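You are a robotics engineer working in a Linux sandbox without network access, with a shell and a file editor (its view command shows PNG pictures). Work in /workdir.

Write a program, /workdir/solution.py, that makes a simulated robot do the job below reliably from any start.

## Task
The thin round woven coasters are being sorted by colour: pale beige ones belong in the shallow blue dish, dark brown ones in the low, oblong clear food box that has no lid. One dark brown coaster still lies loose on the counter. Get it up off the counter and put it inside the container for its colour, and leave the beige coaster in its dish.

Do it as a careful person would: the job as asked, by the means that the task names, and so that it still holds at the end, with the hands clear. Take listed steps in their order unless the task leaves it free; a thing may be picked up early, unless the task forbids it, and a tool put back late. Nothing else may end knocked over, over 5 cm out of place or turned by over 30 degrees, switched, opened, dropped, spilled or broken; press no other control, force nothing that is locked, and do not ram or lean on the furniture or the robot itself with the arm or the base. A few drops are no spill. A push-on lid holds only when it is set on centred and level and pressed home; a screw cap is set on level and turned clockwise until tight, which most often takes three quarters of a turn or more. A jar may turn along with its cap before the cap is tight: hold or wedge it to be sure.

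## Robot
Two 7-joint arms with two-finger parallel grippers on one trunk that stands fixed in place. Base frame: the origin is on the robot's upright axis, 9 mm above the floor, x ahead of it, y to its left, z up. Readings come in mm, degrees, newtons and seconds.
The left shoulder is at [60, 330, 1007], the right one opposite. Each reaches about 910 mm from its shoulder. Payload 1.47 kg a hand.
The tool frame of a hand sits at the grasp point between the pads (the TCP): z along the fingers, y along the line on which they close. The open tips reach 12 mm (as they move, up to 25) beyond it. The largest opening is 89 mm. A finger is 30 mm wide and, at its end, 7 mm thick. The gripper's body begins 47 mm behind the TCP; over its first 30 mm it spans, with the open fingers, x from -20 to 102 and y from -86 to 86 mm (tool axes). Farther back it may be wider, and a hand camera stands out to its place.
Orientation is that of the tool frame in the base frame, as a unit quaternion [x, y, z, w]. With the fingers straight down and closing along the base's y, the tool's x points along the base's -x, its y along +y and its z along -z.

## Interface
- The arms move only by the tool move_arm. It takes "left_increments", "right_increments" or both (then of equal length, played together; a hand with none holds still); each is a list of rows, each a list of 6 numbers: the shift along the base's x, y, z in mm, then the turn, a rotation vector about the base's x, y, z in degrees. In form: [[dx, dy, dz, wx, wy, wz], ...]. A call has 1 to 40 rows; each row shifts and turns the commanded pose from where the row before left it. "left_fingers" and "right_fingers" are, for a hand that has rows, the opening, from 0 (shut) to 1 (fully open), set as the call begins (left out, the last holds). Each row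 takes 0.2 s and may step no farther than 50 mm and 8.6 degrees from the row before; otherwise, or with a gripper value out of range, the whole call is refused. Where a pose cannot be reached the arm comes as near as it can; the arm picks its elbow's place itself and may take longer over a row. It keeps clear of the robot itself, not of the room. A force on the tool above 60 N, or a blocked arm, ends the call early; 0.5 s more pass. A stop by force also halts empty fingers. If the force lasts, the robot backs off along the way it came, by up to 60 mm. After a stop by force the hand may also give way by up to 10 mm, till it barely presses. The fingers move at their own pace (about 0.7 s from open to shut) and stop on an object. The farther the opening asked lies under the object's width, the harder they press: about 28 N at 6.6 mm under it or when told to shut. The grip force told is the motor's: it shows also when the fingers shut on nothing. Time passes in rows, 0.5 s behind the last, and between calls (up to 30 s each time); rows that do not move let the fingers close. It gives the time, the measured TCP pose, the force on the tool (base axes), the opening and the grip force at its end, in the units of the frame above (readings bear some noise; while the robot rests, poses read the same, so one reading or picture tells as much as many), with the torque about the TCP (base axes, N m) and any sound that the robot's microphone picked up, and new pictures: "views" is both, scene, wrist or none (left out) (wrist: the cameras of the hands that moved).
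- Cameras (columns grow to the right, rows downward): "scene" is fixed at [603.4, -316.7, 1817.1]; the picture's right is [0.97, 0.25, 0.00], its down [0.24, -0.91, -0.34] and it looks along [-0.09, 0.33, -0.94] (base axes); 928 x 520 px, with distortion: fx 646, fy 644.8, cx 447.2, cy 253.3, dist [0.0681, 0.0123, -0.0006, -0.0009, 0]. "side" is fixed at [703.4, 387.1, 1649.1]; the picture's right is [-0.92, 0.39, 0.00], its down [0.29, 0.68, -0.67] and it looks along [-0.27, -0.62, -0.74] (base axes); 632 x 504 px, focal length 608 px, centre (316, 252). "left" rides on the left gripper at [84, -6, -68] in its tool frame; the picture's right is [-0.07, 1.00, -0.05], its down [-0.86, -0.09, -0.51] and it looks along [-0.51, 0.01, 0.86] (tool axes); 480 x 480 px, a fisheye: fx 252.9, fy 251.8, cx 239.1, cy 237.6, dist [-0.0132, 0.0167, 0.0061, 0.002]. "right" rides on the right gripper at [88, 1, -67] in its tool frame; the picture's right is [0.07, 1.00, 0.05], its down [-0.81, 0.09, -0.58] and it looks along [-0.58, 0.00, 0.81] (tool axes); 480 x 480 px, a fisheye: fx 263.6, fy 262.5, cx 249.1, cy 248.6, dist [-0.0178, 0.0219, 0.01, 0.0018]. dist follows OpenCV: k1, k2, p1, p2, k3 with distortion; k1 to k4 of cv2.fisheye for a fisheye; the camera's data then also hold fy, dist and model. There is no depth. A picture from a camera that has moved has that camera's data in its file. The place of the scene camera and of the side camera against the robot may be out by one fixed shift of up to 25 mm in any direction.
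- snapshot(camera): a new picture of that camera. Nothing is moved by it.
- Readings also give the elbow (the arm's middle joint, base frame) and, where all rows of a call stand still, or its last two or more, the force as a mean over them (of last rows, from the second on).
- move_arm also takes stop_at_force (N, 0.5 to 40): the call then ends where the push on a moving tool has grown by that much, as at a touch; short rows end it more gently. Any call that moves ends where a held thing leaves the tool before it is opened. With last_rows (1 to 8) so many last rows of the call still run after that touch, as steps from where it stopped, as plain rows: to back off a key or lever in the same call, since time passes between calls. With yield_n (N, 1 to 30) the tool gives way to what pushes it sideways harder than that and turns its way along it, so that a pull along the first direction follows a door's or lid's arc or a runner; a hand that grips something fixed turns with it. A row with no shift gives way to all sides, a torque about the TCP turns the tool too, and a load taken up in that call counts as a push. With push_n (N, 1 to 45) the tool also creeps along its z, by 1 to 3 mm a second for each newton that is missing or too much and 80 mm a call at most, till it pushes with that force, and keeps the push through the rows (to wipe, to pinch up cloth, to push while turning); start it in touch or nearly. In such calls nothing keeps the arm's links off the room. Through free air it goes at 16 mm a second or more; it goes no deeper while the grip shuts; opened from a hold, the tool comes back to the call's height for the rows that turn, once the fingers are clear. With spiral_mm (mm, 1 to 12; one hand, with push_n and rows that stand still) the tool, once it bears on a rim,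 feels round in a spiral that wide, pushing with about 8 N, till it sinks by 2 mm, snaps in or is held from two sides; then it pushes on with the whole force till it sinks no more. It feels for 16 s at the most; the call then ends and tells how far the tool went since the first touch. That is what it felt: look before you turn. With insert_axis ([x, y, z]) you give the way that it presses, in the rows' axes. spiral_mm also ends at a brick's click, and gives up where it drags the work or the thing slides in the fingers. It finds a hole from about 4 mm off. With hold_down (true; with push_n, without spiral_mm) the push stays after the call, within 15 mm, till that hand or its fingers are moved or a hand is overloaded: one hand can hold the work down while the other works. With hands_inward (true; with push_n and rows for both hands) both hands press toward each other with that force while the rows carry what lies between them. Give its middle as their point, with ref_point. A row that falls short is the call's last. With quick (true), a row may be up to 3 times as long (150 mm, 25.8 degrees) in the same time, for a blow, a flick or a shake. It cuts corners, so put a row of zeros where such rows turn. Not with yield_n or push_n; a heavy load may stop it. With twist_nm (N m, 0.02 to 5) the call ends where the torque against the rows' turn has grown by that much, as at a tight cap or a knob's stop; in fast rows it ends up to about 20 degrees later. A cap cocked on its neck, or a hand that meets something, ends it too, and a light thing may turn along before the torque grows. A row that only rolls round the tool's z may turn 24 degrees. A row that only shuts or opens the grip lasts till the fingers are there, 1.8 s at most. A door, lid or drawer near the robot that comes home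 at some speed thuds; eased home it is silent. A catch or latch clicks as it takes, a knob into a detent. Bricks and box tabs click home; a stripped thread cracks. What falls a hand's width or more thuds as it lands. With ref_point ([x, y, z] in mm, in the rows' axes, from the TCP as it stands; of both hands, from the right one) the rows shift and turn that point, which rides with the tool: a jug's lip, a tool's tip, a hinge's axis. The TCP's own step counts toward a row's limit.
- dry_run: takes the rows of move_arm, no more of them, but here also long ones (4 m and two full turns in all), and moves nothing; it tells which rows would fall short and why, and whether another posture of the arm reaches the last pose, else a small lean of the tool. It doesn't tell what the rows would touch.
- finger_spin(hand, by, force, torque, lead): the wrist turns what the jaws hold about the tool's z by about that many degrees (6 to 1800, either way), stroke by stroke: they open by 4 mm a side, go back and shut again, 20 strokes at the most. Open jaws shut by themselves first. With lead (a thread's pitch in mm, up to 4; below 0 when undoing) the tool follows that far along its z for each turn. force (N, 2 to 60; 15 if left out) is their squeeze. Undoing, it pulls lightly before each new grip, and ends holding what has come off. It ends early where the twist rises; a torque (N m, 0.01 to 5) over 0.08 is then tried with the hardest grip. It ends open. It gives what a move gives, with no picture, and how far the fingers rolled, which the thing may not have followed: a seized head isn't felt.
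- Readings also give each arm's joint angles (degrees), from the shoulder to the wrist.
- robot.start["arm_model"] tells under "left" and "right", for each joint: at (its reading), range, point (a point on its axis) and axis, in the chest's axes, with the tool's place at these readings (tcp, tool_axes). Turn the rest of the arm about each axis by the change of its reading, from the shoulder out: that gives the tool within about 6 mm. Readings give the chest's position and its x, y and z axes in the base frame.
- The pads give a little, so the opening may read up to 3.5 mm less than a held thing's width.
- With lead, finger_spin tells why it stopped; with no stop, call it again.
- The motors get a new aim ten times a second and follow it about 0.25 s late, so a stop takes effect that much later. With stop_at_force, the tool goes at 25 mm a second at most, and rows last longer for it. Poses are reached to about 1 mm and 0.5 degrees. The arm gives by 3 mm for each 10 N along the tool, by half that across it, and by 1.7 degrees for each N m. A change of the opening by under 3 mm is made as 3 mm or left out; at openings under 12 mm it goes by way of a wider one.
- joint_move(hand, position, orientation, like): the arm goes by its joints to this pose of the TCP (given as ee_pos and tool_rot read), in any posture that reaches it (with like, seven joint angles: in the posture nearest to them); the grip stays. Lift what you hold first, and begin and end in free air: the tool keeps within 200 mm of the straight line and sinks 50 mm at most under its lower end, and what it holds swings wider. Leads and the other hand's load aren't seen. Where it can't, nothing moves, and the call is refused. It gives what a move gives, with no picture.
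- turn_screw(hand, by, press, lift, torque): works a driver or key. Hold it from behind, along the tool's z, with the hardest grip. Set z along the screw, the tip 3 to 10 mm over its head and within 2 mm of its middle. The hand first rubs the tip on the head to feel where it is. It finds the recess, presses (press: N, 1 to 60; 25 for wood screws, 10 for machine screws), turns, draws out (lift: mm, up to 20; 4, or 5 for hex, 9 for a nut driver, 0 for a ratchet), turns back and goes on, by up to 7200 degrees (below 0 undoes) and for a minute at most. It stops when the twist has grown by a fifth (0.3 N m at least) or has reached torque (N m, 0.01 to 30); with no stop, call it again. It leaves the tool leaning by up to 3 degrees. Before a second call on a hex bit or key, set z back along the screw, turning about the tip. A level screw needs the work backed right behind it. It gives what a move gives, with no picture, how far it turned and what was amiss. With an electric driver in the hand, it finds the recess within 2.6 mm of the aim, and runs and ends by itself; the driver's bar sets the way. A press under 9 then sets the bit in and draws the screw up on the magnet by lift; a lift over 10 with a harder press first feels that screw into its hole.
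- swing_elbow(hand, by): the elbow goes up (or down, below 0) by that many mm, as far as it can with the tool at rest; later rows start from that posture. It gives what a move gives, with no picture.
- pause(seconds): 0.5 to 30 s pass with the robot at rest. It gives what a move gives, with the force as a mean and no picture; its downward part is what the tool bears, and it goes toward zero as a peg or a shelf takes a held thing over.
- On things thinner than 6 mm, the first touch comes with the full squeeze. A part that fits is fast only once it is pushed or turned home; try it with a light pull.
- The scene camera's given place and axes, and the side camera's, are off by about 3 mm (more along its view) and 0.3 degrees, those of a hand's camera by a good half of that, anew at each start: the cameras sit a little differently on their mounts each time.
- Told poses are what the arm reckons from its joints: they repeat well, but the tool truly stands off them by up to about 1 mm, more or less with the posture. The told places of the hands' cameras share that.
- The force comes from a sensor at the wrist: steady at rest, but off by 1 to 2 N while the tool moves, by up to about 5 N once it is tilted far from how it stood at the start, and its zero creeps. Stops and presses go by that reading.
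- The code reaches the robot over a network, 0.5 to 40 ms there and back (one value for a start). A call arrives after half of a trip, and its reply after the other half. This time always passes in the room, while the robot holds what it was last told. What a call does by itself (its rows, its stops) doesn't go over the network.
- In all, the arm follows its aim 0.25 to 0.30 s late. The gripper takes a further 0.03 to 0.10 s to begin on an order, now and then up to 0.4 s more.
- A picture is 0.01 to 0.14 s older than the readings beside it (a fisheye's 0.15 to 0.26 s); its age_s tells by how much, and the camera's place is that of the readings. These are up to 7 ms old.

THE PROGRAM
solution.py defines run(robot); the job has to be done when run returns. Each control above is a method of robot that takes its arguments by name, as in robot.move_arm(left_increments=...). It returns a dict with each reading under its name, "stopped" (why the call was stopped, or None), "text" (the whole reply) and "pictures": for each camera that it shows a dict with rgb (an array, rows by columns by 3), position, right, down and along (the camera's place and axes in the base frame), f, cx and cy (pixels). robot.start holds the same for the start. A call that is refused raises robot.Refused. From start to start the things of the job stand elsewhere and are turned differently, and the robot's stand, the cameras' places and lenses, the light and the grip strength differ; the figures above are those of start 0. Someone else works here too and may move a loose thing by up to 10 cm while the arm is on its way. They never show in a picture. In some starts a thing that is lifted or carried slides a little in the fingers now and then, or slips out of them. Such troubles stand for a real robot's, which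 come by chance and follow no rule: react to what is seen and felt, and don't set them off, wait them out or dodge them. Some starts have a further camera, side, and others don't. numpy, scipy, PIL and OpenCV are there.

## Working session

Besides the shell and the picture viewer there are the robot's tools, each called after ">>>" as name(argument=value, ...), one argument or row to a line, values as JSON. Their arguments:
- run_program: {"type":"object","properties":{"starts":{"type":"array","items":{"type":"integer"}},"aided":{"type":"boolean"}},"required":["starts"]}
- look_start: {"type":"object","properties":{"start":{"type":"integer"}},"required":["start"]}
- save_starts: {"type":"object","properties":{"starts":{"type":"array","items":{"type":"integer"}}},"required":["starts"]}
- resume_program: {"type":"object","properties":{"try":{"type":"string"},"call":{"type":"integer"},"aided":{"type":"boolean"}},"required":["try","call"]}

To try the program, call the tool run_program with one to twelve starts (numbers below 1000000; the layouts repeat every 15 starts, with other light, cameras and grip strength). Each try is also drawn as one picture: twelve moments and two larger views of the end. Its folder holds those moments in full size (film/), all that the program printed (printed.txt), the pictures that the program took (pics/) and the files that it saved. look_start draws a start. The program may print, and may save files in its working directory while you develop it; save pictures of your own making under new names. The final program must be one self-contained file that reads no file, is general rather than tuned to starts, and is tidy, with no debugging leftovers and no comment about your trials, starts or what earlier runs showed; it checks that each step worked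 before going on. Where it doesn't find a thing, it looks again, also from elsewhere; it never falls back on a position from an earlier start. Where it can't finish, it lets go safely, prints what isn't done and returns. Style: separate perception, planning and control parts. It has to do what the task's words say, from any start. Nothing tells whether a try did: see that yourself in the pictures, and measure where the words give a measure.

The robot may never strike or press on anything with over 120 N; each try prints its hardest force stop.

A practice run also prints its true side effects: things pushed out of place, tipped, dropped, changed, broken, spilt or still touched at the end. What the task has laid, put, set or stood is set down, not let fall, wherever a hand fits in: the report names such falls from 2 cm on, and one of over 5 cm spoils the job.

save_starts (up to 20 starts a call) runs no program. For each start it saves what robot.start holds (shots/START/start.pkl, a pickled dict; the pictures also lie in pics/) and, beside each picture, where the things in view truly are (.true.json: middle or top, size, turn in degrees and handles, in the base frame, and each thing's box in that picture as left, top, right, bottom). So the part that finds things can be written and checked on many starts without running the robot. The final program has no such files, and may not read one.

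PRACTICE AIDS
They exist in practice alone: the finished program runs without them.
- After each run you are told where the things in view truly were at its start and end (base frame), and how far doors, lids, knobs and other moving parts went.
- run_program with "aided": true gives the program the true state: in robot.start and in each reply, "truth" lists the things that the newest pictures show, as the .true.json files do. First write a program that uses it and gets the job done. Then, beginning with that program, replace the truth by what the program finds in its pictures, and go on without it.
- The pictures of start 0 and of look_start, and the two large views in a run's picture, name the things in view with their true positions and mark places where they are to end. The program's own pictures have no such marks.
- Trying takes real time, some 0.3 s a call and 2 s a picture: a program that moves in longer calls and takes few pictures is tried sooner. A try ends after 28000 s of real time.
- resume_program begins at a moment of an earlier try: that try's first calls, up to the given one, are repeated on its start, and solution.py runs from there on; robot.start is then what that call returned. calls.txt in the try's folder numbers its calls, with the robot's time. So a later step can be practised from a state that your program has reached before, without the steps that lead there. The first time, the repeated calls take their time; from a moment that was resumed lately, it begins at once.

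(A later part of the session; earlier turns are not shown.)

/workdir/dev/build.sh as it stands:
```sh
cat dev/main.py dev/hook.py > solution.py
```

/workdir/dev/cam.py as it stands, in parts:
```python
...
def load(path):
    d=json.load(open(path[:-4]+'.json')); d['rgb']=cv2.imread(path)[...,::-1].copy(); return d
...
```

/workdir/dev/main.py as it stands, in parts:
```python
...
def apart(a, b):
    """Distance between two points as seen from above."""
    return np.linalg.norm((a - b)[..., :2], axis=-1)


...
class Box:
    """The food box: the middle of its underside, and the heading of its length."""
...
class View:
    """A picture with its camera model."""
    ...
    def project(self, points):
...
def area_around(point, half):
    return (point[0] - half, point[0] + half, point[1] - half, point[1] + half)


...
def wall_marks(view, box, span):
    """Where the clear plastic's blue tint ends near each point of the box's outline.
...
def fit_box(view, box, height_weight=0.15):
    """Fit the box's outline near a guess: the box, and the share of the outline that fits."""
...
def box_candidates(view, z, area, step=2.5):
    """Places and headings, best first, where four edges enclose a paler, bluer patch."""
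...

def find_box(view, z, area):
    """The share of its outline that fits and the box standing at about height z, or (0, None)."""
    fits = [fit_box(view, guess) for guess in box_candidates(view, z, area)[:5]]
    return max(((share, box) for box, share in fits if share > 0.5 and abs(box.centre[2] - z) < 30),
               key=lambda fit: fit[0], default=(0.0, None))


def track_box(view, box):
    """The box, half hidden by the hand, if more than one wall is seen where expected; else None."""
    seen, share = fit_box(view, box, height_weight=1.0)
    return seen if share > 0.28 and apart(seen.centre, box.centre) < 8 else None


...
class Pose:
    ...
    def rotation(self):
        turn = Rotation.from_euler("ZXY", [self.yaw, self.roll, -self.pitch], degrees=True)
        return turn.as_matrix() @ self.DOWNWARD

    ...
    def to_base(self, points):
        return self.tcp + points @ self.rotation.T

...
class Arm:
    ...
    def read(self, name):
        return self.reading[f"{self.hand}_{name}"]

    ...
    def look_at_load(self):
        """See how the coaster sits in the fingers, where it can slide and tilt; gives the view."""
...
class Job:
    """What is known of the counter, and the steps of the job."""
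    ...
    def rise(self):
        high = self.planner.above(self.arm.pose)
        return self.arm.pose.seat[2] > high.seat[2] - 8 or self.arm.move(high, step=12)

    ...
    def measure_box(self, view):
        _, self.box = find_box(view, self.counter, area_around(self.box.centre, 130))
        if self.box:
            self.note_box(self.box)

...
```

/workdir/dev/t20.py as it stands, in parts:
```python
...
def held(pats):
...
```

```bash
cd /workdir && cat > dev/t22.py <<'E'
import sys; sys.path.insert(0,'/workdir/dev')
from t20 import *
import re,ast
rng=np.random.default_rng(0); R={w:[] for w in (0.15,1,2,4,20)}; S={w:[] for w in R}
for run,p,pose,box,c in held(sys.argv[1:]):
    T=open(f'/workdir/runs/{run}/trace.txt').read()
    cam=re.findall(r'camera (\[.*\])',T)
    if not cam or M.apart(pose.seat,box.centre)>30: continue
    v=M.View(p,pose.rotation@np.array(ast.literal_eval(cam[-1])))
    z=float(re.findall(r"([0-9.]+) ?\] [^\n]*\{'step': 4\}",T)[-1])-0.9
    box=M.Box(np.r_[box.centre[:2],z],box.yaw)
    face=pose.to_base(np.array(ast.literal_eval(re.findall(r'load (\[[^\]]*\])',T)[-1])))
    ce=(face-c)@box.axes
    row=[]
    for w in R:
        E=[]
        for k in range(4):
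            b,s=M.fit_box(v,M.Box(box.centre+np.r_[rng.normal(0,1.5,2),0],box.yaw+rng.normal(0,.5)),w)
            E.append(((b.centre-box.centre)@box.axes-ce*[1,1,0])); S[w].append(s)
        R[w]+=E; row.append(E[np.argmax(np.abs(np.array(E)[:,1]))])
    print(run,f'p{pose.pitch:.0f}',ce[:2],*row)
for w in R: print(w,'mean',np.mean(R[w],0),'rms',np.sqrt(np.mean(np.square(R[w]),0)).round(2).tolist(),'max',np.abs(R[w]).max(0),'share',np.sort(S[w])[:8].round(2).tolist())
E
OMP_NUM_THREADS=1 python3 dev/t22.py 014 025 026 027 028
cat > dev/t23.py <<'E'
import sys,pickle; sys.path.insert(0,'/workdir/dev')
from t20 import *
log=pickle.load(open('/workdir/runs/028_start69/log.pkl','rb'))
p=log[4]['pictures']['left']; v=M.View(p)
im=np.asarray(p['rgb'])[...,::-1].copy(); im=cv2.resize(im,None,fx=2,fy=2)
for k,g in enumerate(M.box_candidates(v,926.3,M.area_around([648.1,-140.3],130))[:12]+[M.Box(np.array([648.1,-140.3,926.3]),30.1)]):
    b,s=M.fit_box(v,g); print(g.centre,g.yaw,'->',b.centre,round(b.yaw,1),round(s,2))
marks,seen=M.wall_marks(v,b,3.0)
for q,s in zip(v.project(marks).reshape(-1,2)*2,seen.ravel()): cv2.circle(im,(int(q[0]),int(q[1])),2,(0,200,0) if s else (0,0,255),-1)
cv2.imwrite('/workdir/dev/v.png',im)
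E
python3 dev/t23.py
for d in runs/01[1-4]_* runs/02[0-8]_*; do n=${d##*start}; grep -E "'step': 4\}|  load |left the tool|fingers 0.88 8" $d/trace.txt | sed -E "s/.* (p-?[0-9]+) r.*/\1/; s/.*load \[([^,]*), [^,]*, ([^]]*)\] tilt ([^ ]*).*/x\1 z\2 t\3/; s/.*left the tool.*/SLIP/; s/.*fingers 0.88 //" | tr '\n' ' ' | sed "s|^|L$((n%15)) ${d#runs/} |"; echo; done | grep . | sort -V
```

```text
014_start19 p30 [0.4 0.8] [-0.7 -0.9 -0.1] [-0.7 -0.9 -0.2] [-0.7 -0.9 -0.1] [-0.7 -0.9 -0.1] [-0.7 -0.9 -0. ]
014_start22 p5 [ 0.8 -1.4] [-0.4 -0.1 -0.7] [-0.4 -0.1 -0.7] [-0.5 -0.1 -0.7] [-0.5 -0.1 -0.5] [-0.7 -0.2 -0. ]
014_start25 p31 [-2.2 -0.3] [-0.3  0.3 -0.6] [-0.3  0.3 -0.6] [-0.4  0.3 -0.5] [-0.4  0.2 -0.4] [-0.4  0.2 -0. ]
014_start26 p33 [0.6 6.1] [-0.1 -0.6 -1.2] [-0.1 -0.6 -1.1] [-0.1 -0.6 -1.1] [-0.1 -0.6 -1.1] [-0.3 -0.6 -0. ]
025_start28 p5 [-0.1  1.4] [ 1.5  2.5 -2.4] [ 1.5  2.5 -2.4] [ 1.5  2.5 -2.4] [-0.1  1.9 -0.2] [-0.3  1.8 -0. ]
025_start29 p17 [ 0.2 -0.4] [ 0.   1.  -0.5] [ 0.   1.  -0.5] [ 0.   1.  -0.5] [ 0.   1.  -0.5] [-0.   0.9 -0. ]
025_start31 p-0 [-0.  -0.1] [-0.8  1.7 -0.9] [-0.7  1.7 -0.9] [-0.7  1.6 -0.8] [-0.6  1.6 -0.7] [-0.4  1.4 -0. ]
025_start34 p23 [-1.2  2.7] [ 0.  -0.7 -0.7] [ 0.  -0.7 -0.7] [ 0.  -0.7 -0.7] [ 0.  -0.7 -0.7] [ 0.1 -0.6 -0. ]
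025_start39 p23 [0.8 0.1] [0.9 0.7 1.3] [1.  0.7 1.5] [0.4 0.7 0.6] [0.2 0.7 0.2] [0.1 0.6 0. ]
025_start40 p31 [-0.2 -0.8] [-0.5 -0.5 -0.7] [-0.5 -0.5 -0.7] [-0.5 -0.5 -0.7] [-0.5 -0.5 -0.4] [-0.6 -0.5 -0. ]
026_start31 p5 [-0.7  0.9] [-4.5 -3.6 -6.9] [-4.5 -3.6 -6.9] [ 0.2 -1.8 -0.5] [-4.5 -3.5 -6.8] [ 0.4 -1.7 -0. ]
026_start36 p19 [-0.3  0.7] [ 0.6  0.  -0.2] [ 0.6  0.  -0.2] [ 0.6  0.  -0.2] [ 0.6  0.1 -0.2] [ 0.6  0.1 -0. ]
026_start37 p5 [ 0.1 -1.1] [-0.3  1.8 -1.1] [-0.3  1.8 -1.1] [-0.3  1.8 -1.1] [-0.4  1.8 -1. ] [-0.9  1.5 -0. ]
026_start41 p33 [1.2 2.9] [-0.5  0.5 -0.2] [-0.5  0.5 -0.2] [-0.5  0.5 -0.2] [-0.5  0.5 -0.1] [-0.5  0.5 -0. ]
026_start43 p10 [-0.9 -2.6] [ 0.9  2.3 -3. ] [ 0.8  2.3 -3. ] [ 0.8  2.3 -2.9] [-0.9  1.8 -0.3] [-1.   1.7 -0. ]
026_start45 p20 [-0.3 -2.7] [ 0.1  1.2 -1.8] [ 0.1  1.2 -1.9] [ 0.1  1.2 -1.7] [ 0.9  1.1 -0.2] [ 1.   1.1 -0. ]
026_start46 p1 [0.4 2.9] [-3.3 -3.3 -4.9] [-3.3 -3.3 -4.9] [-3.3 -3.3 -4.9] [-3.3 -3.3 -4.9] [ 0.7 -2.1 -0. ]
026_start48 p10 [-0.3  1.6] [ 1.1 -0.4 -1.1] [ 1.1 -0.4 -1.1] [ 1.1 -0.4 -1.1] [ 1.1 -0.4 -1.1] [ 1.2 -0.2 -0.1]
026_start50 p16 [ 0.7 -2.1] [ 0.   0.1 -1.4] [ 0.   0.1 -1.4] [-0.5 -0.1 -0.7] [-0.9 -0.1 -0.2] [-1.  -0.1 -0. ]
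026_start51 p18 [0.3 0.7] [ 0.2 -0.4 -0.8] [ 0.2 -0.4 -0.8] [ 0.2 -0.4 -0.8] [ 0.2 -0.4 -0.8] [ 0.3 -0.3 -0. ]
026_start52 p5 [ 0.8 -2.7] [-0.3  0.9 -1. ] [-0.3  0.9 -1. ] [-0.3  0.9 -1. ] [-0.3  0.9 -1. ] [-0.8  0.7 -0. ]
026_start54 p27 [-0.1  2.6] [ 0.1 -0.6 -1.2] [ 0.2 -0.6 -1. ] [ 0.6 -0.6 -0.3] [ 0.8 -0.6 -0.1] [ 0.8 -0.6 -0. ]
027_start0 p10 [-1.2 -0.9] [ 0.5  0.8 -1.7] [ 0.4  0.8 -1.8] [ 0.5  0.8 -1.7] [ 1.4  0.4 -0.1] [ 1.5  0.4 -0. ]
027_start12 p10 [-0.7 -2. ] [2.3 1.2 2.5] [-0.   0.3 -1.4] [ 0.   0.3 -1.3] [ 0.6  0.6 -0.2] [ 0.8  0.6 -0. ]
027_start2 p24 [0.2 0.8] [-0.6 -0.8 -0.7] [-0.6 -0.8 -0.7] [-0.6 -0.8 -0.7] [-0.6 -0.8 -0.7] [-0.6 -0.8 -0. ]
027_start5 p15 [0.2 0.4] [-0.9 -1.5 -1.9] [-0.8 -1.5 -2. ] [-0.8 -1.5 -2.1] [-0.8 -1.5 -2. ] [-2.  -1.2 -0. ]
027_start6 p18 [-0.9 -0. ] [ 0.5 -0.5  0.5] [ 0.5 -0.5  0.5] [ 0.5 -0.5  0.5] [ 0.5 -0.6  0.4] [ 0.4 -0.6  0. ]
027_start8 p10 [0.5 0.5] [-0.5 -1.5 -0.9] [-0.5 -1.5 -0.9] [-0.5 -1.5 -0.9] [-0.5 -1.5 -0.8] [-0.7 -1.4 -0. ]
027_start9 p10 [ 0.6 -2.3] [ 0.7  2.6 -0.8] [ 0.8  2.6 -0.6] [ 0.9  2.6 -0.5] [ 1.   2.6 -0.3] [ 1.1  2.6 -0. ]
028_start55 p31 [ 1.3 -1.6] [-1.3  0.1 -1. ] [-1.3  0.1 -1. ] [-1.3  0.1 -1. ] [-1.3  0.1 -0.9] [-1.6 -0.  -0. ]
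028_start56 p33 [1.  0.9] [-0.4  0.8 -0.1] [-0.4  0.8 -0.1] [-0.4  0.8 -0.1] [-0.4  0.8 -0.1] [-0.4  0.8 -0. ]
028_start57 p10 [-0.5  0.6] [-0.2 -1.3 -2.3] [-0.4 -1.4 -2.6] [-0.3 -1.4 -2.5] [-0.3 -1.4 -2.4] [ 1.2 -0.8 -0. ]
028_start58 p10 [-0.5 -0.9] [ 0.4  2.7 -2.4] [ 0.4  2.7 -2.3] [ 0.3  2.7 -2.3] [ 0.3  2.7 -2.3] [-0.9  2.2 -0. ]
028_start59 p16 [0.1 2.5] [-0.  -0.6 -0.6] [-0.  -0.6 -0.6] [-0.  -0.6 -0.6] [-0.  -0.6 -0.5] [-0.  -0.7 -0. ]
028_start60 p15 [-0.3 -1.9] [ 1.1  1.6 -0.8] [ 0.8  1.7 -1.4] [ 0.6  1.8 -1.7] [ 1.5  1.5 -0.1] [ 1.5  1.4 -0. ]
028_start61 p6 [0.3 1.2] [-3.6 -3.3 -5.7] [-3.6 -3.3 -5.7] [-3.6 -3.3 -5.7] [-3.5 -3.3 -5.7] [ 0.5 -1.5 -0. ]
028_start62 p24 [ 0.7 -0.4] [-1.  -1.1 -1. ] [-1.  -1.1 -1. ] [-1.  -1.1 -1. ] [-1.  -1.1 -0.9] [-1.2 -1.  -0. ]
028_start63 p10 [-2.6  1.7] [ 0.5 -0.5 -1.1] [ 0.5 -0.5 -1.2] [ 0.5 -0.5 -1.2] [ 0.5 -0.5 -1.1] [ 0.6 -0.2 -0. ]
028_start64 p25 [0.3 0.6] [-0.3 -1.7 -0.5] [-0.3 -1.7 -0.5] [-0.2 -1.7 -0.5] [-0.3 -1.7 -0.3] [-0.3 -1.6 -0. ]
028_start65 p20 [0.5 0.6] [ 0.4  0.7 -2.9] [ 0.4  0.7 -2.9] [ 0.4  0.7 -2.9] [ 0.4  0.7 -2.9] [-1.4  0.1 -0. ]
028_start69 p28 [-0.1  1.4] [-0.3 -0.4 -1.6] [-0.3 -0.4 -1.5] [-0.2 -0.3 -1.4] [-0.1 -0.3 -1.2] [ 0.5 -0.1 -0. ]
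0.15 mean [-0.1  0.  -1.2] rms [1.01, 1.4, 1.8] max [4.5 3.6 6.9] share [0.29, 0.3, 0.32, 0.32, 0.32, 0.32, 0.33, 0.35]
1 mean [-0.2 -0.  -1.3] rms [1.02, 1.41, 1.84] max [4.5 3.6 6.9] share [0.29, 0.31, 0.31, 0.32, 0.33, 0.33, 0.33, 0.33]
2 mean [-0.2 -0.  -1.2] rms [0.97, 1.38, 1.67] max [3.6 3.3 5.7] share [0.31, 0.31, 0.33, 0.33, 0.33, 0.33, 0.33, 0.33]
4 mean [-0.2 -0.  -0.9] rms [1.07, 1.34, 1.55] max [4.5 3.5 6.8] share [0.31, 0.31, 0.31, 0.33, 0.33, 0.33, 0.33, 0.33]
20 mean [-0.1  0.  -0. ] rms [0.86, 1.09, 0.03] max [2.  2.6 0.1] share [0.3, 0.31, 0.32, 0.32, 0.33, 0.33, 0.33, 0.33]
[556.9 -11.6 926.3] 90.0 -> [556.9 -11.6 926.3] 90.0 0.0
[555.4 -10.6 926.3] 96.0 -> [555.4 -10.6 926.3] 96.0 0.0
[557.4 -11.5 926.3] 84.0 -> [557.4 -11.5 926.3] 84.0 0.0
[558.9 -22.8 926.3] 114.0 -> [558.9 -22.8 926.3] 114.0 0.0
[559.8 -19.6 926.3] 120.0 -> [559.8 -19.6 926.3] 120.0 0.0
[571.5 -36.9 926.3] 126.0 -> [574.4 -35.9 930.8] 120.9 0.0
[ 586.8 -174.1  926.3] 0.0 -> [ 586.8 -174.1  926.3] 0.0 0.0
[ 584.6 -171.   926.3] 6.0 -> [ 584.6 -171.   926.3] 6.0 0.0
[556.6 -12.3 926.3] 78.0 -> [556.6 -12.3 926.3] 78.0 0.0
[564.5 -24.3 926.3] 108.0 -> [564.5 -24.3 926.3] 108.0 0.0
[ 627.9 -135.8  926.3] 12.0 -> [ 641.5 -144.6  928.3] 30.4 0.65
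[ 633.4 -147.5  926.3] 30.0 -> [ 641.5 -144.6  928.3] 30.4 0.65
[ 648.1 -140.3  926.3] 30.1 -> [ 641.5 -144.6  928.3] 30.4 0.65
L0 011_start0 p30 88.5 26.5 
L0 011_start15 p30 88.5 26.0 
L0 021_start30 p30 88.8 20.4 x-8.64 z10.95 t30.0 p30 88.8 19.6 x-8.5 z10.33 t30.0 x-8.6 z10.15 t30.0 
L0 026_start45 p30 88.4 26.0 x-8.53 z12.92 t30.0 x-9.16 z12.87 t30.0 
L0 027_start0 p25 88.9 24.1 SLIP p20 88.9 26.7 x-24.4 z6.65 t20.0 x-24.63 z6.94 t20.0 
L0 028_start60 p30 88.4 26.8 x-8.09 z10.42 t30.0 
L1 012_start16 p15 88.7 24.5 
L1 025_start31 p10 88.8 24.6 x-16.67 z6.16 t10.0 p10 88.8 24.4 SLIP p0 88.8 24.1 x-16.95 z7.71 t-0.0 x-17.29 z8.15 t-0.0 
L1 026_start31 p10 88.8 27.3 x-16.65 z6.92 t10.0 x-16.53 z6.63 t10.0 
L1 026_start46 p10 88.3 25.7 x-8.21 z7.48 t10.0 x-8.21 z7.46 t10.0 
L1 027_start1 p15 88.5 26.5 
L1 028_start61 p15 88.8 25.0 x-16.02 z7.62 t15.0 
L2 011_start2 p40 88.3 23.8 
L2 012_start17 p40 88.8 26.9 
L2 027_start2 p35 88.3 23.6 SLIP p35 88.3 23.2 x-8.01 z11.09 t35.0 x-8.12 z11.53 t35.0 
L2 028_start62 p35 88.5 26.4 x-9.18 z10.41 t35.0 
L3 012_start18 p10 88.9 25.0 
L3 026_start48 p10 88.3 26.0 x-11.07 z8.26 t10.0 x-10.81 z8.48 t10.0 
L3 027_start3 p10 88.8 24.4 
L3 028_start63 p10 88.8 27.3 x-15.0 z6.77 t10.0 
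L4 011_start4 p40 89.2 23.4 
L4 014_start19 p45 88.4 20.1 x-8.12 z12.07 t45.0 x-8.39 z12.01 t45.0 
L4 025_start34 p25 88.7 24.0 x-14.57 z7.26 t25.0 p25 88.7 24.5 x-13.38 z6.85 t25.0 x-13.38 z6.76 t25.0 
L4 027_start4 p40 88.8 23.2 
L4 028_start64 p40 88.8 26.5 x-15.67 z4.22 t40.0 
L5 011_start5 p15 88.8 22.1 
L5 012_start20 p25 88.8 24.0 
L5 026_start50 p15 88.8 27.5 x-13.85 z7.0 t15.0 x-14.08 z6.77 t15.0 
L5 027_start5 p15 88.8 20.2 p25 88.8 19.7 x-15.96 z7.76 t25.0 x-16.58 z7.74 t25.0 
L5 028_start65 p15 88.8 25.3 x-15.44 z8.01 t15.0 
L6 011_start6 p10 89.0 19.6 
L6 012_start21 p10 88.7 27.6 
L6 026_start36 p15 88.8 24.7 x-16.52 z5.78 t15.0 x-16.3 z5.58 t15.0 
L6 026_start51 p15 88.8 26.5 x-16.63 z6.77 t15.0 x-16.61 z6.56 t15.0 
L6 027_start6 p15 89.0 17.0 p15 89.0 17.4 x-16.97 z6.38 t15.0 x-16.72 z6.11 t15.0 
L7 011_start7 p10 88.7 17.8 
L7 014_start22 p10 88.9 19.4 x-15.78 z6.67 t10.0 x-15.66 z6.98 t10.0 
L7 026_start37 p10 88.9 23.7 x-17.26 z6.44 t10.0 x-17.04 z5.92 t10.0 
L7 026_start52 p10 88.8 24.2 x-14.48 z6.76 t10.0 x-14.63 z6.42 t10.0 88.8 24.0 
L7 027_start7 p15 88.7 20.6 
L8 011_start8 p30 88.8 25.4 
L8 012_start23 p20 88.8 24.1 
L8 027_start8 p30 88.8 23.3 p20 88.8 23.5 x-16.83 z7.0 t20.0 x-16.94 z6.56 t20.0 
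L9 011_start9 p45 88.9 22.0 
L9 012_start24 p45 89.2 23.7 
L9 023_start39 p20 88.8 24.7 x-17.19 z5.36 t20.0 x-17.26 z5.55 t20.0 
L9 025_start39 p20 88.8 24.6 x-13.21 z6.99 t20.0 p20 88.8 26.8 x-8.15 z10.21 t20.0 x-7.98 z10.45 t20.0 
L9 026_start54 p35 88.9 23.8 x-21.79 z4.81 t35.0 x-21.87 z4.7 t35.0 
L9 027_start9 p35 88.9 23.3 p20 88.9 23.8 x-11.98 z8.56 t20.0 x-10.3 z10.28 t20.0 
L9 028_start69 p25 88.7 19.7 x-11.99 z8.38 t25.0 
L10 014_start25 p40 88.7 24.6 x-14.94 z5.02 t40.0 x-15.18 z4.8 t40.0 
L10 020_start25 p45 88.4 24.4 x-8.05 z12.28 t45.0 x-8.35 z11.95 t45.0 
L10 021_start40 p30 88.8 24.3 x-16.08 z6.63 t30.0 
L10 024_start25 p25 88.7 24.7 x-17.51 z5.64 t25.0 x-17.34 z5.82 t25.0 
L10 025_start40 p25 88.3 26.6 x-9.64 z10.41 t25.0 p25 88.8 25.0 x-12.84 z8.14 t25.0 x-12.75 z8.25 t25.0 
L10 027_start10 p35 88.8 26.4 
L10 028_start55 p35 88.8 23.9 x-15.34 z6.51 t35.0 
L11 012_start26 p35 88.8 24.3 SLIP p35 88.8 24.4 
L11 014_start26 p45 88.8 23.9 x-10.23 z9.3 t45.0 x-10.26 z9.46 t45.0 
L11 026_start41 p30 88.8 24.8 x-12.04 z8.52 t30.0 x-12.03 z8.35 t30.0 
L11 028_start56 p30 88.9 24.2 SLIP p20 88.9 27.1 x-8.5 z8.82 t20.0 
L12 011_start12 p10 88.3 26.1 
L12 021_start27 p10 88.8 24.5 x-24.1 z7.57 t10.0 p10 88.8 26.9 x-24.72 z6.8 t10.0 x-24.53 z6.75 t10.0 
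L12 027_start12 p10 88.8 24.7 SLIP p15 88.8 24.5 x-21.09 z6.75 t15.0 x-30.89 z7.54 t15.0 
L12 028_start57 p10 88.5 23.1 x-9.41 z8.53 t10.0 
L13 011_start13 p15 88.9 26.8 
L13 025_start28 p10 88.8 27.3 x-19.04 z5.7 t10.0 p10 88.8 24.6 x-18.09 z6.68 t10.0 x-17.41 z6.54 t10.0 
L13 026_start43 p20 88.5 25.5 x-9.86 z8.79 t20.0 x-9.81 z9.02 t20.0 
L13 028_start58 p20 88.0 25.7 x-8.75 z8.92 t20.0 
L14 011_start14 p25 88.4 26.2 
L14 012_start44 p15 88.8 23.9 
L14 025_start29 p30 88.8 24.3 x-16.89 z4.18 t30.0 p30 88.8 23.7 x-17.83 z4.22 t30.0 x-17.63 z4.36 t30.0 
L14 028_start59 p15 88.9 24.7 x-19.34 z5.87 t15.0 grep: runs/013_start12/trace.txt: No such file or directory
grep: runs/022_start34/trace.txt: No such file or directory
```

View /workdir/dev/v.png

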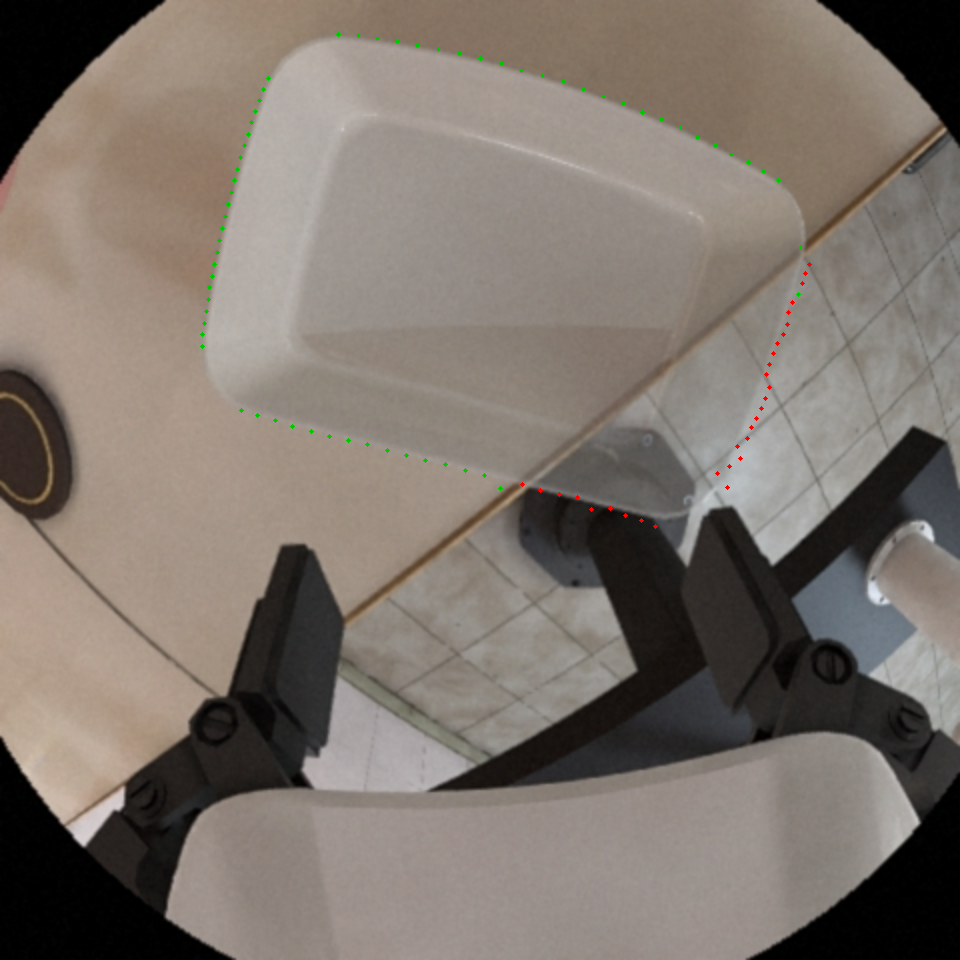

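```bash
cd /workdir && python3 - <<'E'
p='dev/main.py'; s=open(p).read()
def rep(a,b):
    global s
    assert s.count(a)==1,(a,s.count(a)); s=s.replace(a,b)
rep('height_weight=1.0','height_weight=20.0')
rep('''def find_box(view, z, area):
''','''def find_box(view, z, area, *expected):
''')
rep('''for guess in box_candidates(view, z, area)[:5]]''','''for guess in (*expected, *box_candidates(view, z, area)[:5])]''')
rep('''area_around(self.box.centre, 130))''','''area_around(self.box.centre, 130), self.box)''')
open(p,'w').write(s)
E
cat > dev/force_lift.py <<'E'

# ---- development: lift and put back several times at a steep lean, to test the grip
LEAN_COST = ((0, 25, 30, 45), (30, 30, 0, 0))
_place = Job.place
_lifts = [1] * 5
def _place2(s):
    if not _lifts: return _place(s)
    _lifts.pop()
    if s.rise() and s.arm.holding: s.arm.look_at_load()
    s.misses = ()
    return False
Job.place = _place2
E
cat dev/main.py dev/hook.py dev/force_lift.py > solution.py
cat > dev/grips.sh <<'E'
for a in "$@"; do for d in runs/${a}_*; do n=${d##*start}; grep -E "'step': 4\}|  load |left the tool|fingers 0.88 8" $d/trace.txt | sed -E "s/.* (p-?[0-9]+) r.*/| \1/; s/.*load \[([^,]*), [^,]*, ([^]]*)\] tilt ([^ ]*).*/x\1 z\2 t\3/; s/.*left the tool.*/SLIP/; s/.*fingers 0.88 //" | tr '\n' ' ' | sed "s#^#L$((n%15)) ${d#runs/} #"; echo; done; done | sort -V
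E
```

```text
(no output)
```

>>> run_program(
  starts=[11,26,41,56,71,86,70,74],
  aided=true,
)

```text
start 11: the program ran to its end; ended at 234 s after 127 calls; force stops 0; side effects: none; picture: runs/029_start11/film.png
truly, at the start (base frame, mm): woven coaster middle [679.0, 104.0, 931.0], turned -176.0 degrees; foodbox top [711.0, -35.0, 932.0], turned -180.0 degrees; food box middle [711.0, -35.0, 960.0], turned -180.0 degrees
truly, at the end (base frame, mm): woven coaster middle [718.0, -33.0, 935.0], turned 168.0 degrees; foodbox top [711.0, -35.0, 932.0], turned -180.0 degrees
The dark coaster lies in the food box.

start 26: the program ran to its end; ended at 202 s after 113 calls; force stops 0; side effects: none; picture: runs/029_start26/film.png
truly, at the start (base frame, mm): woven coaster middle [679.0, 104.0, 931.0], turned -176.0 degrees; foodbox top [711.0, -35.0, 932.0], turned -180.0 degrees; food box middle [711.0, -35.0, 960.0], turned -180.0 degrees
truly, at the end (base frame, mm): woven coaster middle [720.0, -35.0, 935.0], turned 163.0 degrees; foodbox top [711.0, -35.0, 932.0], turned -180.0 degrees
The dark coaster lies in the food box.

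start 41: the program ran to its end; ended at 242 s after 135 calls; force stops 0; side effects: none; picture: runs/029_start41/film.png
truly, at the start (base frame, mm): woven coaster middle [679.0, 104.0, 931.0], turned -176.0 degrees; foodbox top [711.0, -35.0, 932.0], turned -180.0 degrees
truly, at the end (base frame, mm): woven coaster middle [720.0, -35.0, 935.0], turned 145.0 degrees; foodbox top [711.0, -35.0, 932.0], turned -180.0 degrees
The dark coaster lies in the food box.

start 56: the program ran to its end; ended at 254 s after 140 calls; force stops 0; side effects: none; picture: runs/029_start56/film.png
truly, at the start (base frame, mm): woven coaster middle [679.0, 104.0, 931.0], turned -176.0 degrees; foodbox top [711.0, -35.0, 932.0], turned -180.0 degrees; food box middle [711.0, -35.0, 960.0], turned -180.0 degrees
truly, at the end (base frame, mm): woven coaster middle [717.0, -35.0, 935.0], turned 157.0 degrees; foodbox top [711.0, -35.0, 932.0], turned -180.0 degrees
The dark coaster lies in the food box.

start 71: the program ran to its end; ended at 249 s after 135 calls; force stops 0; side effects: none; picture: runs/029_start71/film.png
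truly, at the start (base frame, mm): woven coaster middle [679.0, 104.0, 931.0], turned -176.0 degrees; foodbox top [711.0, -35.0, 932.0], turned -180.0 degrees; food box middle [711.0, -35.0, 960.0], turned -180.0 degrees
truly, at the end (base frame, mm): woven coaster middle [720.0, -32.0, 935.0], turned 147.0 degrees; foodbox top [711.0, -35.0, 932.0], turned -180.0 degrees
The dark coaster lies in the food box.

start 86: the program ran to its end; ended at 233 s after 127 calls; force stops 0; side effects: none; picture: runs/029_start86/film.png
truly, at the start (base frame, mm): woven coaster middle [679.0, 104.0, 931.0], turned -176.0 degrees; foodbox top [711.0, -35.0, 932.0], turned -180.0 degrees
truly, at the end (base frame, mm): woven coaster middle [719.0, -35.0, 935.0], turned 166.0 degrees; foodbox top [711.0, -35.0, 932.0], turned -180.0 degrees
The dark coaster lies in the food box.

start 70: the program ran to its end; ended at 216 s after 125 calls; force stops 0; side effects: none; picture: runs/029_start70/film.png
truly, at the start (base frame, mm): woven coaster middle [811.0, 138.0, 922.0], turned -75.0 degrees; foodbox top [692.0, -116.0, 923.0], turned 76.0 degrees; food box middle [692.0, -116.0, 951.0], turned 76.0 degrees
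truly, at the end (base frame, mm): woven coaster middle [691.0, -116.0, 926.0], turned -94.0 degrees; foodbox top [692.0, -116.0, 923.0], turned 76.0 degrees; food box middle [692.0, -116.0, 951.0], turned 76.0 degrees
The dark coaster lies in the food box.

start 74: the program ran to its end; ended at 232 s after 135 calls; force stops 0; side effects: none; picture: runs/029_start74/film.png
truly, at the start (base frame, mm): woven coaster middle [641.0, 94.0, 931.0], turned 95.0 degrees; foodbox top [729.0, -178.0, 932.0], turned 30.0 degrees
truly, at the end (base frame, mm): woven coaster middle [734.0, -171.0, 935.0], turned 31.0 degrees; foodbox top [729.0, -178.0, 932.0], turned 30.0 degrees; food box middle [729.0, -178.0, 961.0], turned 30.0 degrees
The dark coaster lies in the food box.
```

```bash
cd /workdir && sh dev/grips.sh 029; python3 dev/sum.py 029
```

```text
L10 029_start70 | p40 88.9 18.0 x-15.18 z7.96 t40.0 | p40 88.5 19.0 x-7.31 z12.45 t45.0 | p35 88.5 19.0 x-9.53 z10.82 t40.0 SLIP | p40 88.5 18.9 x-8.13 z11.47 t40.0 | p35 88.5 19.0 x-7.21 z11.13 t35.0 | p35 88.9 19.4 x-7.33 z12.45 t40.0 
L11 029_start11 | p30 88.9 27.0 x-8.07 z9.84 t30.0 | p45 88.9 26.7 x-8.0 z12.11 t45.0 | p30 88.6 26.2 x-8.21 z10.11 t30.0 | p45 88.6 26.3 x-8.06 z12.46 t45.0 | p30 88.6 26.2 x-7.7 z10.3 t30.0 | p40 88.6 26.6 x-6.63 z12.23 t40.0 
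L11 029_start26 | p35 88.8 21.7 x-12.24 z8.6 t35.0 | p35 88.8 21.4 x-11.86 z7.67 t35.0 | p35 88.8 23.7 x-12.65 z8.42 t35.0 | p35 88.8 23.9 SLIP | p35 88.8 23.4 SLIP | p35 88.8 21.6 x-12.13 z8.12 t35.0 
L11 029_start41 | p30 88.3 26.5 x-7.73 z10.58 t30.0 | p30 88.3 25.1 x-7.68 z10.56 t30.0 | p30 88.3 26.4 x-8.42 z10.09 t30.0 | p30 88.3 25.8 x-9.04 z10.35 t30.0 | p30 88.8 26.2 x-7.75 z9.73 t30.0 | p30 88.3 26.7 x-7.06 z11.45 t30.0 
L11 029_start56 | p30 88.9 25.2 x-12.76 z7.4 t30.0 | p45 88.9 23.5 x-15.19 z5.0 t45.0 | p30 89.3 24.1 SLIP | p30 88.9 24.0 x-15.44 z6.0 t30.0 | p30 88.9 24.1 | p30 88.9 26.4 SLIP | p30 88.9 24.3 SLIP | p30 88.9 23.7 x-19.6 z5.49 t30.0 
L11 029_start71 | p35 88.8 21.8 x-9.04 z10.56 t35.0 | p45 88.5 21.3 x-8.94 z11.77 t45.0 | p35 88.5 22.1 x-8.08 z11.15 t35.0 | p45 88.5 21.5 x-7.35 z12.3 t45.0 | p35 88.5 22.6 x-7.61 z10.56 t35.0 | p40 88.5 21.7 x-7.95 z11.84 t40.0 
L11 029_start86 | p30 88.9 26.0 x-8.04 z10.09 t30.0 | p45 88.9 26.5 x-8.14 z12.02 t45.0 | p30 88.5 26.5 x-8.28 z10.33 t30.0 | p45 88.9 24.3 x-12.62 z7.47 t45.0 | p30 88.5 26.1 x-7.19 z10.57 t30.0 | p30 88.9 24.3 x-8.66 z9.35 t30.0 
L14 029_start74 | p30 88.8 26.7 x-18.04 z4.72 t30.0 | p30 88.8 25.9 x-18.6 z4.05 t30.0 | p30 88.8 23.3 x-18.35 z4.33 t30.0 | p30 88.8 26.0 x-18.49 z4.74 t30.0 | p30 88.8 26.1 x-18.19 z5.1 t30.0 | p30 88.8 26.3 x-18.37 z4.87 t30.0 
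029_start11 L11 rl survey pick free put_back pick free put_back pick free put_back pick free put_back pick free put_back pick place free  end[7. 2. 3.] | 
029_start26 L11 l survey pick free put_back pick free put_back pick free put_back pick STOP: the held thing left the tool; the comma put_back pick STOP: the held thing left the tool; the comma put_back pick place free  coaster[679.0, 104.0]->[679.0, 117.0] coaster[679.0, 117.0]->[670.0, 130.0] end[9. 0. 3.] | 
029_start41 L11 l survey pick! put_back pick free put_back pick free put_back pick free put_back pick free put_back pick free put_back pick place free  coaster[679.0, 104.0]->[643.0, 181.0] end[9. 0. 3.] | 
029_start56 L11 rl survey pick free put_back pick free put_back pick STOP: the held thing left the tool; the comma put_back pick free put_back pick put_back pick STOP: the held thing left the tool; the comma place! put_back pick STOP: the held thing left the tool; the comma place! put_back pick place free  coaster[679.0, 104.0]->[675.0, 121.0] coaster[675.0, 121.0]->[657.0, 131.0] coaster[657.0, 131.0]->[646.0, 139.0] coaster[646.0, 139.0]->[633.0, 145.0] coaster[633.0, 145.0]->[656.0, 93.0] end[6. 0. 3.] | 
029_start70 L10 l survey pick free put_back pick free put_back pick STOP: the held thing left the tool; the comma free put_back pick free put_back pick free put_back pick place free  coaster[811.0, 138.0]->[796.0, 139.0] end[-1.  0.  3.] | 
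029_start71 L11 l survey pick! put_back pick free put_back pick free put_back pick free put_back pick free put_back pick free put_back pick place free  coaster[679.0, 104.0]->[736.0, 106.0] end[9. 3. 3.] | 
029_start74 L14 r survey pick! put_back pick free put_back pick free put_back pick free put_back pick free put_back pick free put_back pick place free  coaster[641.0, 94.0]->[647.0, 6.0] coaster[647.0, 6.0]->[636.0, -2.0] coaster[636.0, -2.0]->[621.0, -3.0] coaster[621.0, -3.0]->[608.0, -10.0] coaster[608.0, -10.0]->[594.0, -13.0] coaster[594.0, -13.0]->[583.0, -20.0] end[5. 7. 3.] | 
029_start86 L11 rl survey pick free put_back pick free put_back pick free put_back pick free put_back pick free put_back pick place free  coaster[679.0, 104.0]->[674.0, 115.0] end[8. 0. 3.] | 
```

```bash
cd /workdir && for s in 56 26; do grep -E "'step': 4\}|  load |left the tool|fingers 0.88 8|true coaster|'step': 12|track_coaster|as much as" runs/029_start$s/trace.txt | grep -v "792.0, 370" | sed -E 's/the commanded pose[^[]*//; s/the force on the tool changed by as much as was asked/touch/' | uniq | cut -c1-170; echo; done
```

```text
       true coaster [679.0, 104.0, 931.0] tilt 0
       STOP stopped in row 8 (left hand): touch; [([677.6, 63.1, 945.6], [-0.1, 0.0, 0.8], [0.02, 0.03, 0.0])]
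       true coaster [679.0, 104.0, 931.0] tilt 0
  41.2 track_coaster  -> ([678.9, 102.42, 938.64], [0.0, 0.0, 1.0]) [0.00s]
  44.6 move (Pose[679.1 108.4 928.7] y-92 p30 r0){'step': 4} -> True [0.00s]
       fingers 0.88 88.9 25.2
  48.4 move (Pose[ 679.7  109.1 1012.1] y-92 p30 r-0){'step': 12} -> True [0.00s]
       true coaster [680.0, 110.0, 1013.0] tilt 0
  49.2 track_coaster  -> ([678.94, 108.83, 1016.19], [0.01, 0.0, 1.0]) [0.08s]
       load [-12.76, 0.0, 7.4] tilt 30.0 camera [-2.41, -0.43, 4.18]
  61.2 move (Pose[ 679.   108.3 1011.3] y-92 p30 r0){'step': 12} -> True [0.00s]
       true coaster [679.0, 110.0, 931.0] tilt 0
       STOP stopped in row 9 (left hand): touch; [([693.4, 76.9, 946.8], [0.1, -0.2, 1.1], [0.06, 0.0, -0.01])]
       true coaster [679.0, 110.0, 931.0] tilt 0
  75.3 track_coaster  -> ([679.78, 109.19, 934.17], [0.0, 0.0, 1.0]) [0.01s]
  78.7 move (Pose[677.5 114.7 928.7] y-68 p45 r0){'step': 4} -> True [0.00s]
       fingers 0.88 88.9 23.5
  82.3 move (Pose[ 677.9  115.3 1011.9] y-67 p45 r-0){'step': 12} -> True [0.00s]
       true coaster [675.0, 121.0, 1013.0] tilt 0
  83.1 track_coaster  -> ([675.44, 120.3, 1015.53], [0.0, -0.0, 1.0]) [0.05s]
       load [-15.19, -0.0, 5.0] tilt 45.0 camera [-2.67, -0.04, 4.44]
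  95.1 move (Pose[ 677.5  114.4 1011.2] y-68 p45 r0){'step': 12} -> True [0.00s]
       true coaster [675.0, 121.0, 931.0] tilt 0
       STOP stopped in row 8 (left hand): touch; [([704.4, 93.3, 945.8], [0.5, 0.3, 1.0], [0.0, 0.07, -0.02])]
       true coaster [675.0, 121.0, 931.0] tilt 0
 107.8 track_coaster  -> ([676.09, 119.74, 933.67], [0.0, 0.0, 1.0]) [0.00s]
 111.2 move (Pose[671.7 123.8 928.9] y-43 p30 r0){'step': 4} -> True [0.00s]
       fingers 0.88 89.3 24.1
       STOP stopped in row 6 (left hand): the held thing left the tool; [([676.2, 118.4, 1013.0], [0.0, -0.1, 0.0], [0.01, 0.0, 0.01])]
 114.5 move (Pose[ 671.5  122.9 1012.1] y-43 p30 r-0){'step': 12} -> False [0.00s]
 117.1 move (Pose[ 671.   123.1 1011.4] y-43 p30 r-0){'step': 12} -> True [0.00s]
       true coaster [666.0, 127.0, 931.0] tilt 0
       STOP stopped in row 9 (left hand): touch; [([704.7, 114.1, 945.8], [0.2, 0.3, 0.2], [-0.04, 0.04, -0.03])]
       true coaster [666.0, 127.0, 931.0] tilt 0
 128.7 track_coaster  -> ([666.91, 126.77, 933.91], [0.0, 0.0, 1.0]) [0.01s]
 132.1 move (Pose[661.2 128.7 928.9] y-19 p30 r0){'step': 4} -> True [0.00s]
       fingers 0.88 88.9 24.0
 135.7 move (Pose[ 661.   127.7 1012.2] y-18 p30 r-0){'step': 12} -> True [0.00s]
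       true coaster [657.0, 130.0, 1013.0] tilt 0
 136.5 track_coaster  -> ([657.82, 129.22, 1016.5], [0.0, 0.01, 1.0]) [0.08s]
       load [-15.44, 0.0, 6.0] tilt 30.0 camera [-2.44, -0.02, 4.04]
 148.4 move (Pose[ 661.   129.2 1011.3] y-18 p30 r0){'step': 12} -> True [0.00s]
       true coaster [657.0, 131.0, 931.0] tilt 0
       STOP stopped in row 9 (left hand): touch; [([686.0, 102.7, 945.6], [0.1, 0.0, 0.5], [-0.01, 0.02, 0.0])]
       true coaster [657.0, 131.0, 931.0] tilt 0
 159.8 track_coaster  -> ([657.19, 129.69, 934.12], [0.0, 0.0, 1.0]) [0.01s]
 163.2 move (Pose[652.8 133.7 928.6] y-42 p30 r0){'step': 4} -> True [0.00s]
       fingers 0.88 88.9 24.1
 166.8 move (Pose[ 653.1  133.7 1011.8] y-42 p30 r0){'step': 12} -> True [0.00s]
       true coaster [646.0, 139.0, 931.0] tilt 0
       STOP stopped in row 9 (left hand): touch; [([684.7, 126.2, 945.7], [0.4, 0.2, 0.7], [-0.03, 0.04, -0.01])]
       true coaster [646.0, 139.0, 931.0] tilt 0
 180.2 track_coaster  -> ([647.32, 138.65, 933.26], [0.0, 0.0, 1.0]) [0.00s]
 183.6 move (Pose[641.6 140.5 928.7] y-18 p30 r0){'step': 4} -> True [0.00s]
       fingers 0.88 88.9 26.4
 187.2 move (Pose[ 642.3  140.4 1011.9] y-18 p30 r-0){'step': 12} -> True [0.00s]
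       STOP stopped in row 1 (left hand): the held thing left the tool; [([648.6, 137.5, 1029.0], [-0.1, 0.2, -0.1], [-0.03, -0.01, -0.02])]
       true coaster [633.0, 145.0, 931.0] tilt 0
       STOP stopped in row 8 (left hand): touch; [([663.2, 117.3, 945.6], [0.2, 0.1, 0.7], [0.0, 0.04, 0.0])]
       true coaster [633.0, 145.0, 931.0] tilt 0
 200.8 track_coaster  -> ([633.68, 143.86, 934.11], [0.0, 0.0, 1.0]) [0.00s]
 204.2 move (Pose[629.2 147.9 928.7] y-42 p30 r0){'step': 4} -> True [0.00s]
       fingers 0.88 88.9 24.3
 207.9 move (Pose[ 629.5  148.1 1012.1] y-42 p30 r-0){'step': 12} -> True [0.00s]
       STOP stopped in row 6 (left hand): the held thing left the tool; [([676.5, 42.1, 1034.5], [0.0, 0.4, 0.2], [-0.05, -0.01, -0.02])]
       true coaster [656.0, 93.0, 931.0] tilt 0
       STOP stopped in row 9 (left hand): touch; [([661.0, 52.6, 945.6], [0.3, 0.0, 0.5], [0.01, 0.0, -0.01])]
       true coaster [656.0, 93.0, 931.0] tilt 0
 224.5 track_coaster  -> ([655.3, 91.89, 933.68], [0.0, 0.0, 1.0]) [0.00s]
 227.9 move (Pose[654.4  97.8 928.6] y-82 p30 r0){'step': 4} -> True [0.00s]
       fingers 0.88 88.9 23.7
 232.1 move (Pose[ 655.2   98.2 1012.1] y-82 p30 r0){'step': 12} -> True [0.00s]
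       true coaster [716.0, -31.0, 1020.0] tilt 10
 235.3 track_coaster  -> ([715.23, -31.88, 1022.31], [-0.16, 0.05, 0.99]) [0.09s]
       load [-19.6, 0.0, 5.49] tilt 30.0 camera [-2.53, -0.25, 4.2]
 246.6 move (Pose[ 717.3  -43.4 1019.2] y-90 p33 r9){'step': 12} -> True [0.00s]
       true coaster [717.0, -35.0, 935.0] tilt 0

       true coaster [679.0, 104.0, 931.0] tilt 0
       STOP stopped in row 9 (left hand): touch; [([687.1, 60.3, 947.3], [-1.1, -0.9, 2.1], [0.23, -0.1, 0.1])]
       true coaster [679.0, 104.0, 931.0] tilt 0
  35.7 track_coaster  -> ([680.1, 98.49, 938.12], [0.0, 0.0, 1.0]) [0.00s]
  38.9 move (Pose[679.1 104.4 929.7] y-80 p35 r0){'step': 4} -> True [0.00s]
       fingers 0.88 88.8 21.7
  42.4 move (Pose[ 679.6  103.6 1013. ] y-80 p35 r0){'step': 12} -> True [0.00s]
       true coaster [678.0, 109.0, 1013.0] tilt 0
  43.1 track_coaster  -> ([678.32, 103.22, 1016.85], [-0.0, -0.0, 1.0]) [0.07s]
       load [-12.24, -0.0, 8.6] tilt 35.0 camera [-1.89, -0.7, 2.67]
  54.5 move (Pose[ 679.5  104.4 1012.2] y-80 p35 r0){'step': 12} -> True [0.00s]
       true coaster [678.0, 111.0, 931.0] tilt 0
       STOP stopped in row 9 (left hand): touch; [([668.2, 68.2, 947.4], [-1.0, -0.4, 1.6], [0.14, -0.13, 0.08])]
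       true coaster [678.0, 111.0, 931.0] tilt 0
  68.6 track_coaster  -> ([676.87, 105.02, 934.15], [0.0, 0.0, 1.0]) [0.00s]
  71.9 move (Pose[678.3 110.9 929.9] y-104 p35 r0){'step': 4} -> True [0.00s]
       fingers 0.88 88.8 21.4
  75.3 move (Pose[ 678.8  110.3 1013. ] y-104 p35 r-0){'step': 12} -> True [0.00s]
       true coaster [679.0, 117.0, 1014.0] tilt 0
  76.0 track_coaster  -> ([678.62, 111.12, 1018.01], [-0.0, 0.0, 1.0]) [0.08s]
       load [-11.86, 0.0, 7.67] tilt 35.0 camera [-1.42, -0.59, 2.01]
  87.6 move (Pose[ 677.5  111.  1012.2] y-104 p34 r-0){'step': 12} -> True [0.00s]
       true coaster [679.0, 117.0, 931.0] tilt 0
       STOP stopped in row 8 (left hand): touch; [([710.5, 86.8, 947.4], [-0.6, -0.9, 1.9], [0.15, 0.0, 0.13])]
       true coaster [679.0, 117.0, 931.0] tilt 0
 100.5 track_coaster  -> ([682.7, 113.2, 935.6], [0.0, 0.0, 1.0]) [0.00s]
 103.8 move (Pose[678.3 117.3 929.9] y-43 p35 r0){'step': 4} -> True [0.01s]
       fingers 0.88 88.8 23.7
 107.2 move (Pose[ 678.1  117.8 1013. ] y-43 p35 r0){'step': 12} -> True [0.00s]
       true coaster [674.0, 122.0, 1013.0] tilt 0
 108.0 track_coaster  -> ([678.55, 118.51, 1017.05], [-0.0, -0.0, 1.0]) [0.07s]
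       load [-12.65, -0.0, 8.42] tilt 35.0 camera [-1.79, -0.0, 2.53]
 119.6 move (Pose[ 678.7  117.7 1012.6] y-43 p35 r-0){'step': 12} -> True [0.00s]
       true coaster [674.0, 123.0, 931.0] tilt 0
       STOP stopped in row 9 (left hand): touch; [([691.5, 82.5, 947.5], [-1.3, -1.1, 1.7], [0.2, -0.07, 0.13])]
       true coaster [674.0, 123.0, 931.0] tilt 0
 132.3 track_coaster  -> ([676.07, 117.31, 934.55], [0.0, 0.0, 1.0]) [0.00s]
 135.5 move (Pose[673.7 122.8 930. ] y-67 p35 r0){'step': 4} -> True [0.00s]
       fingers 0.88 88.8 23.9
       STOP stopped in row 7 (left hand): the held thing left the tool; [([674.9, 118.3, 1031.0], [-1.1, -1.0, 0.9], [0.19, -0.09, 0.13])]
 138.9 move (Pose[ 673.2  123.2 1013.2] y-67 p35 r0){'step': 12} -> False [0.00s]
       true coaster [670.0, 130.0, 931.0] tilt 0
       STOP stopped in row 9 (left hand): touch; [([701.6, 100.6, 947.5], [-1.0, -1.2, 1.4], [0.2, -0.07, 0.13])]
       true coaster [670.0, 130.0, 931.0] tilt 0
 152.9 track_coaster  -> ([673.34, 125.69, 935.46], [0.0, 0.0, 1.0]) [0.00s]
 156.2 move (Pose[668.9 129.7 930. ] y-42 p35 r0){'step': 4} -> True [0.00s]
       fingers 0.88 88.8 23.4
       STOP stopped in row 6 (left hand): the held thing left the tool; [([672.6, 125.8, 1008.1], [-1.2, -0.9, 0.9], [0.16, -0.06, 0.13])]
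 159.2 move (Pose[ 669.1  130.7 1013.1] y-42 p35 r-0){'step': 12} -> False [0.00s]
 161.7 move (Pose[ 668.7  129.6 1012.4] y-42 p35 r-0){'step': 12} -> True [0.00s]
       true coaster [663.0, 136.0, 931.0] tilt 0
       STOP stopped in row 8 (left hand): touch; [([680.1, 96.0, 947.6], [-1.6, -1.1, 1.8], [0.19, -0.13, 0.13])]
       true coaster [663.0, 136.0, 931.0] tilt 0
 174.1 track_coaster  -> ([664.48, 130.33, 934.8], [0.0, 0.0, 1.0]) [0.00s]
 177.3 move (Pose[662.  135.8 930.1] y-66 p35 r0){'step': 4} -> True [0.00s]
       fingers 0.88 88.8 21.6
 180.9 move (Pose[ 661.7  135.8 1013.3] y-66 p35 r-0){'step': 12} -> True [0.00s]
       true coaster [724.0, -38.0, 1021.0] tilt 10
 184.1 track_coaster  -> ([723.36, -43.64, 1025.35], [-0.16, 0.05, 0.99]) [0.07s]
       load [-12.13, 0.0, 8.12] tilt 35.0 camera [-1.51, 0.21, 2.14]
 195.1 move (Pose[ 718.8  -40.8 1021. ] y-90 p33 r10){'step': 12} -> True [0.00s]
       true coaster [720.0, -35.0, 935.0] tilt 0
```

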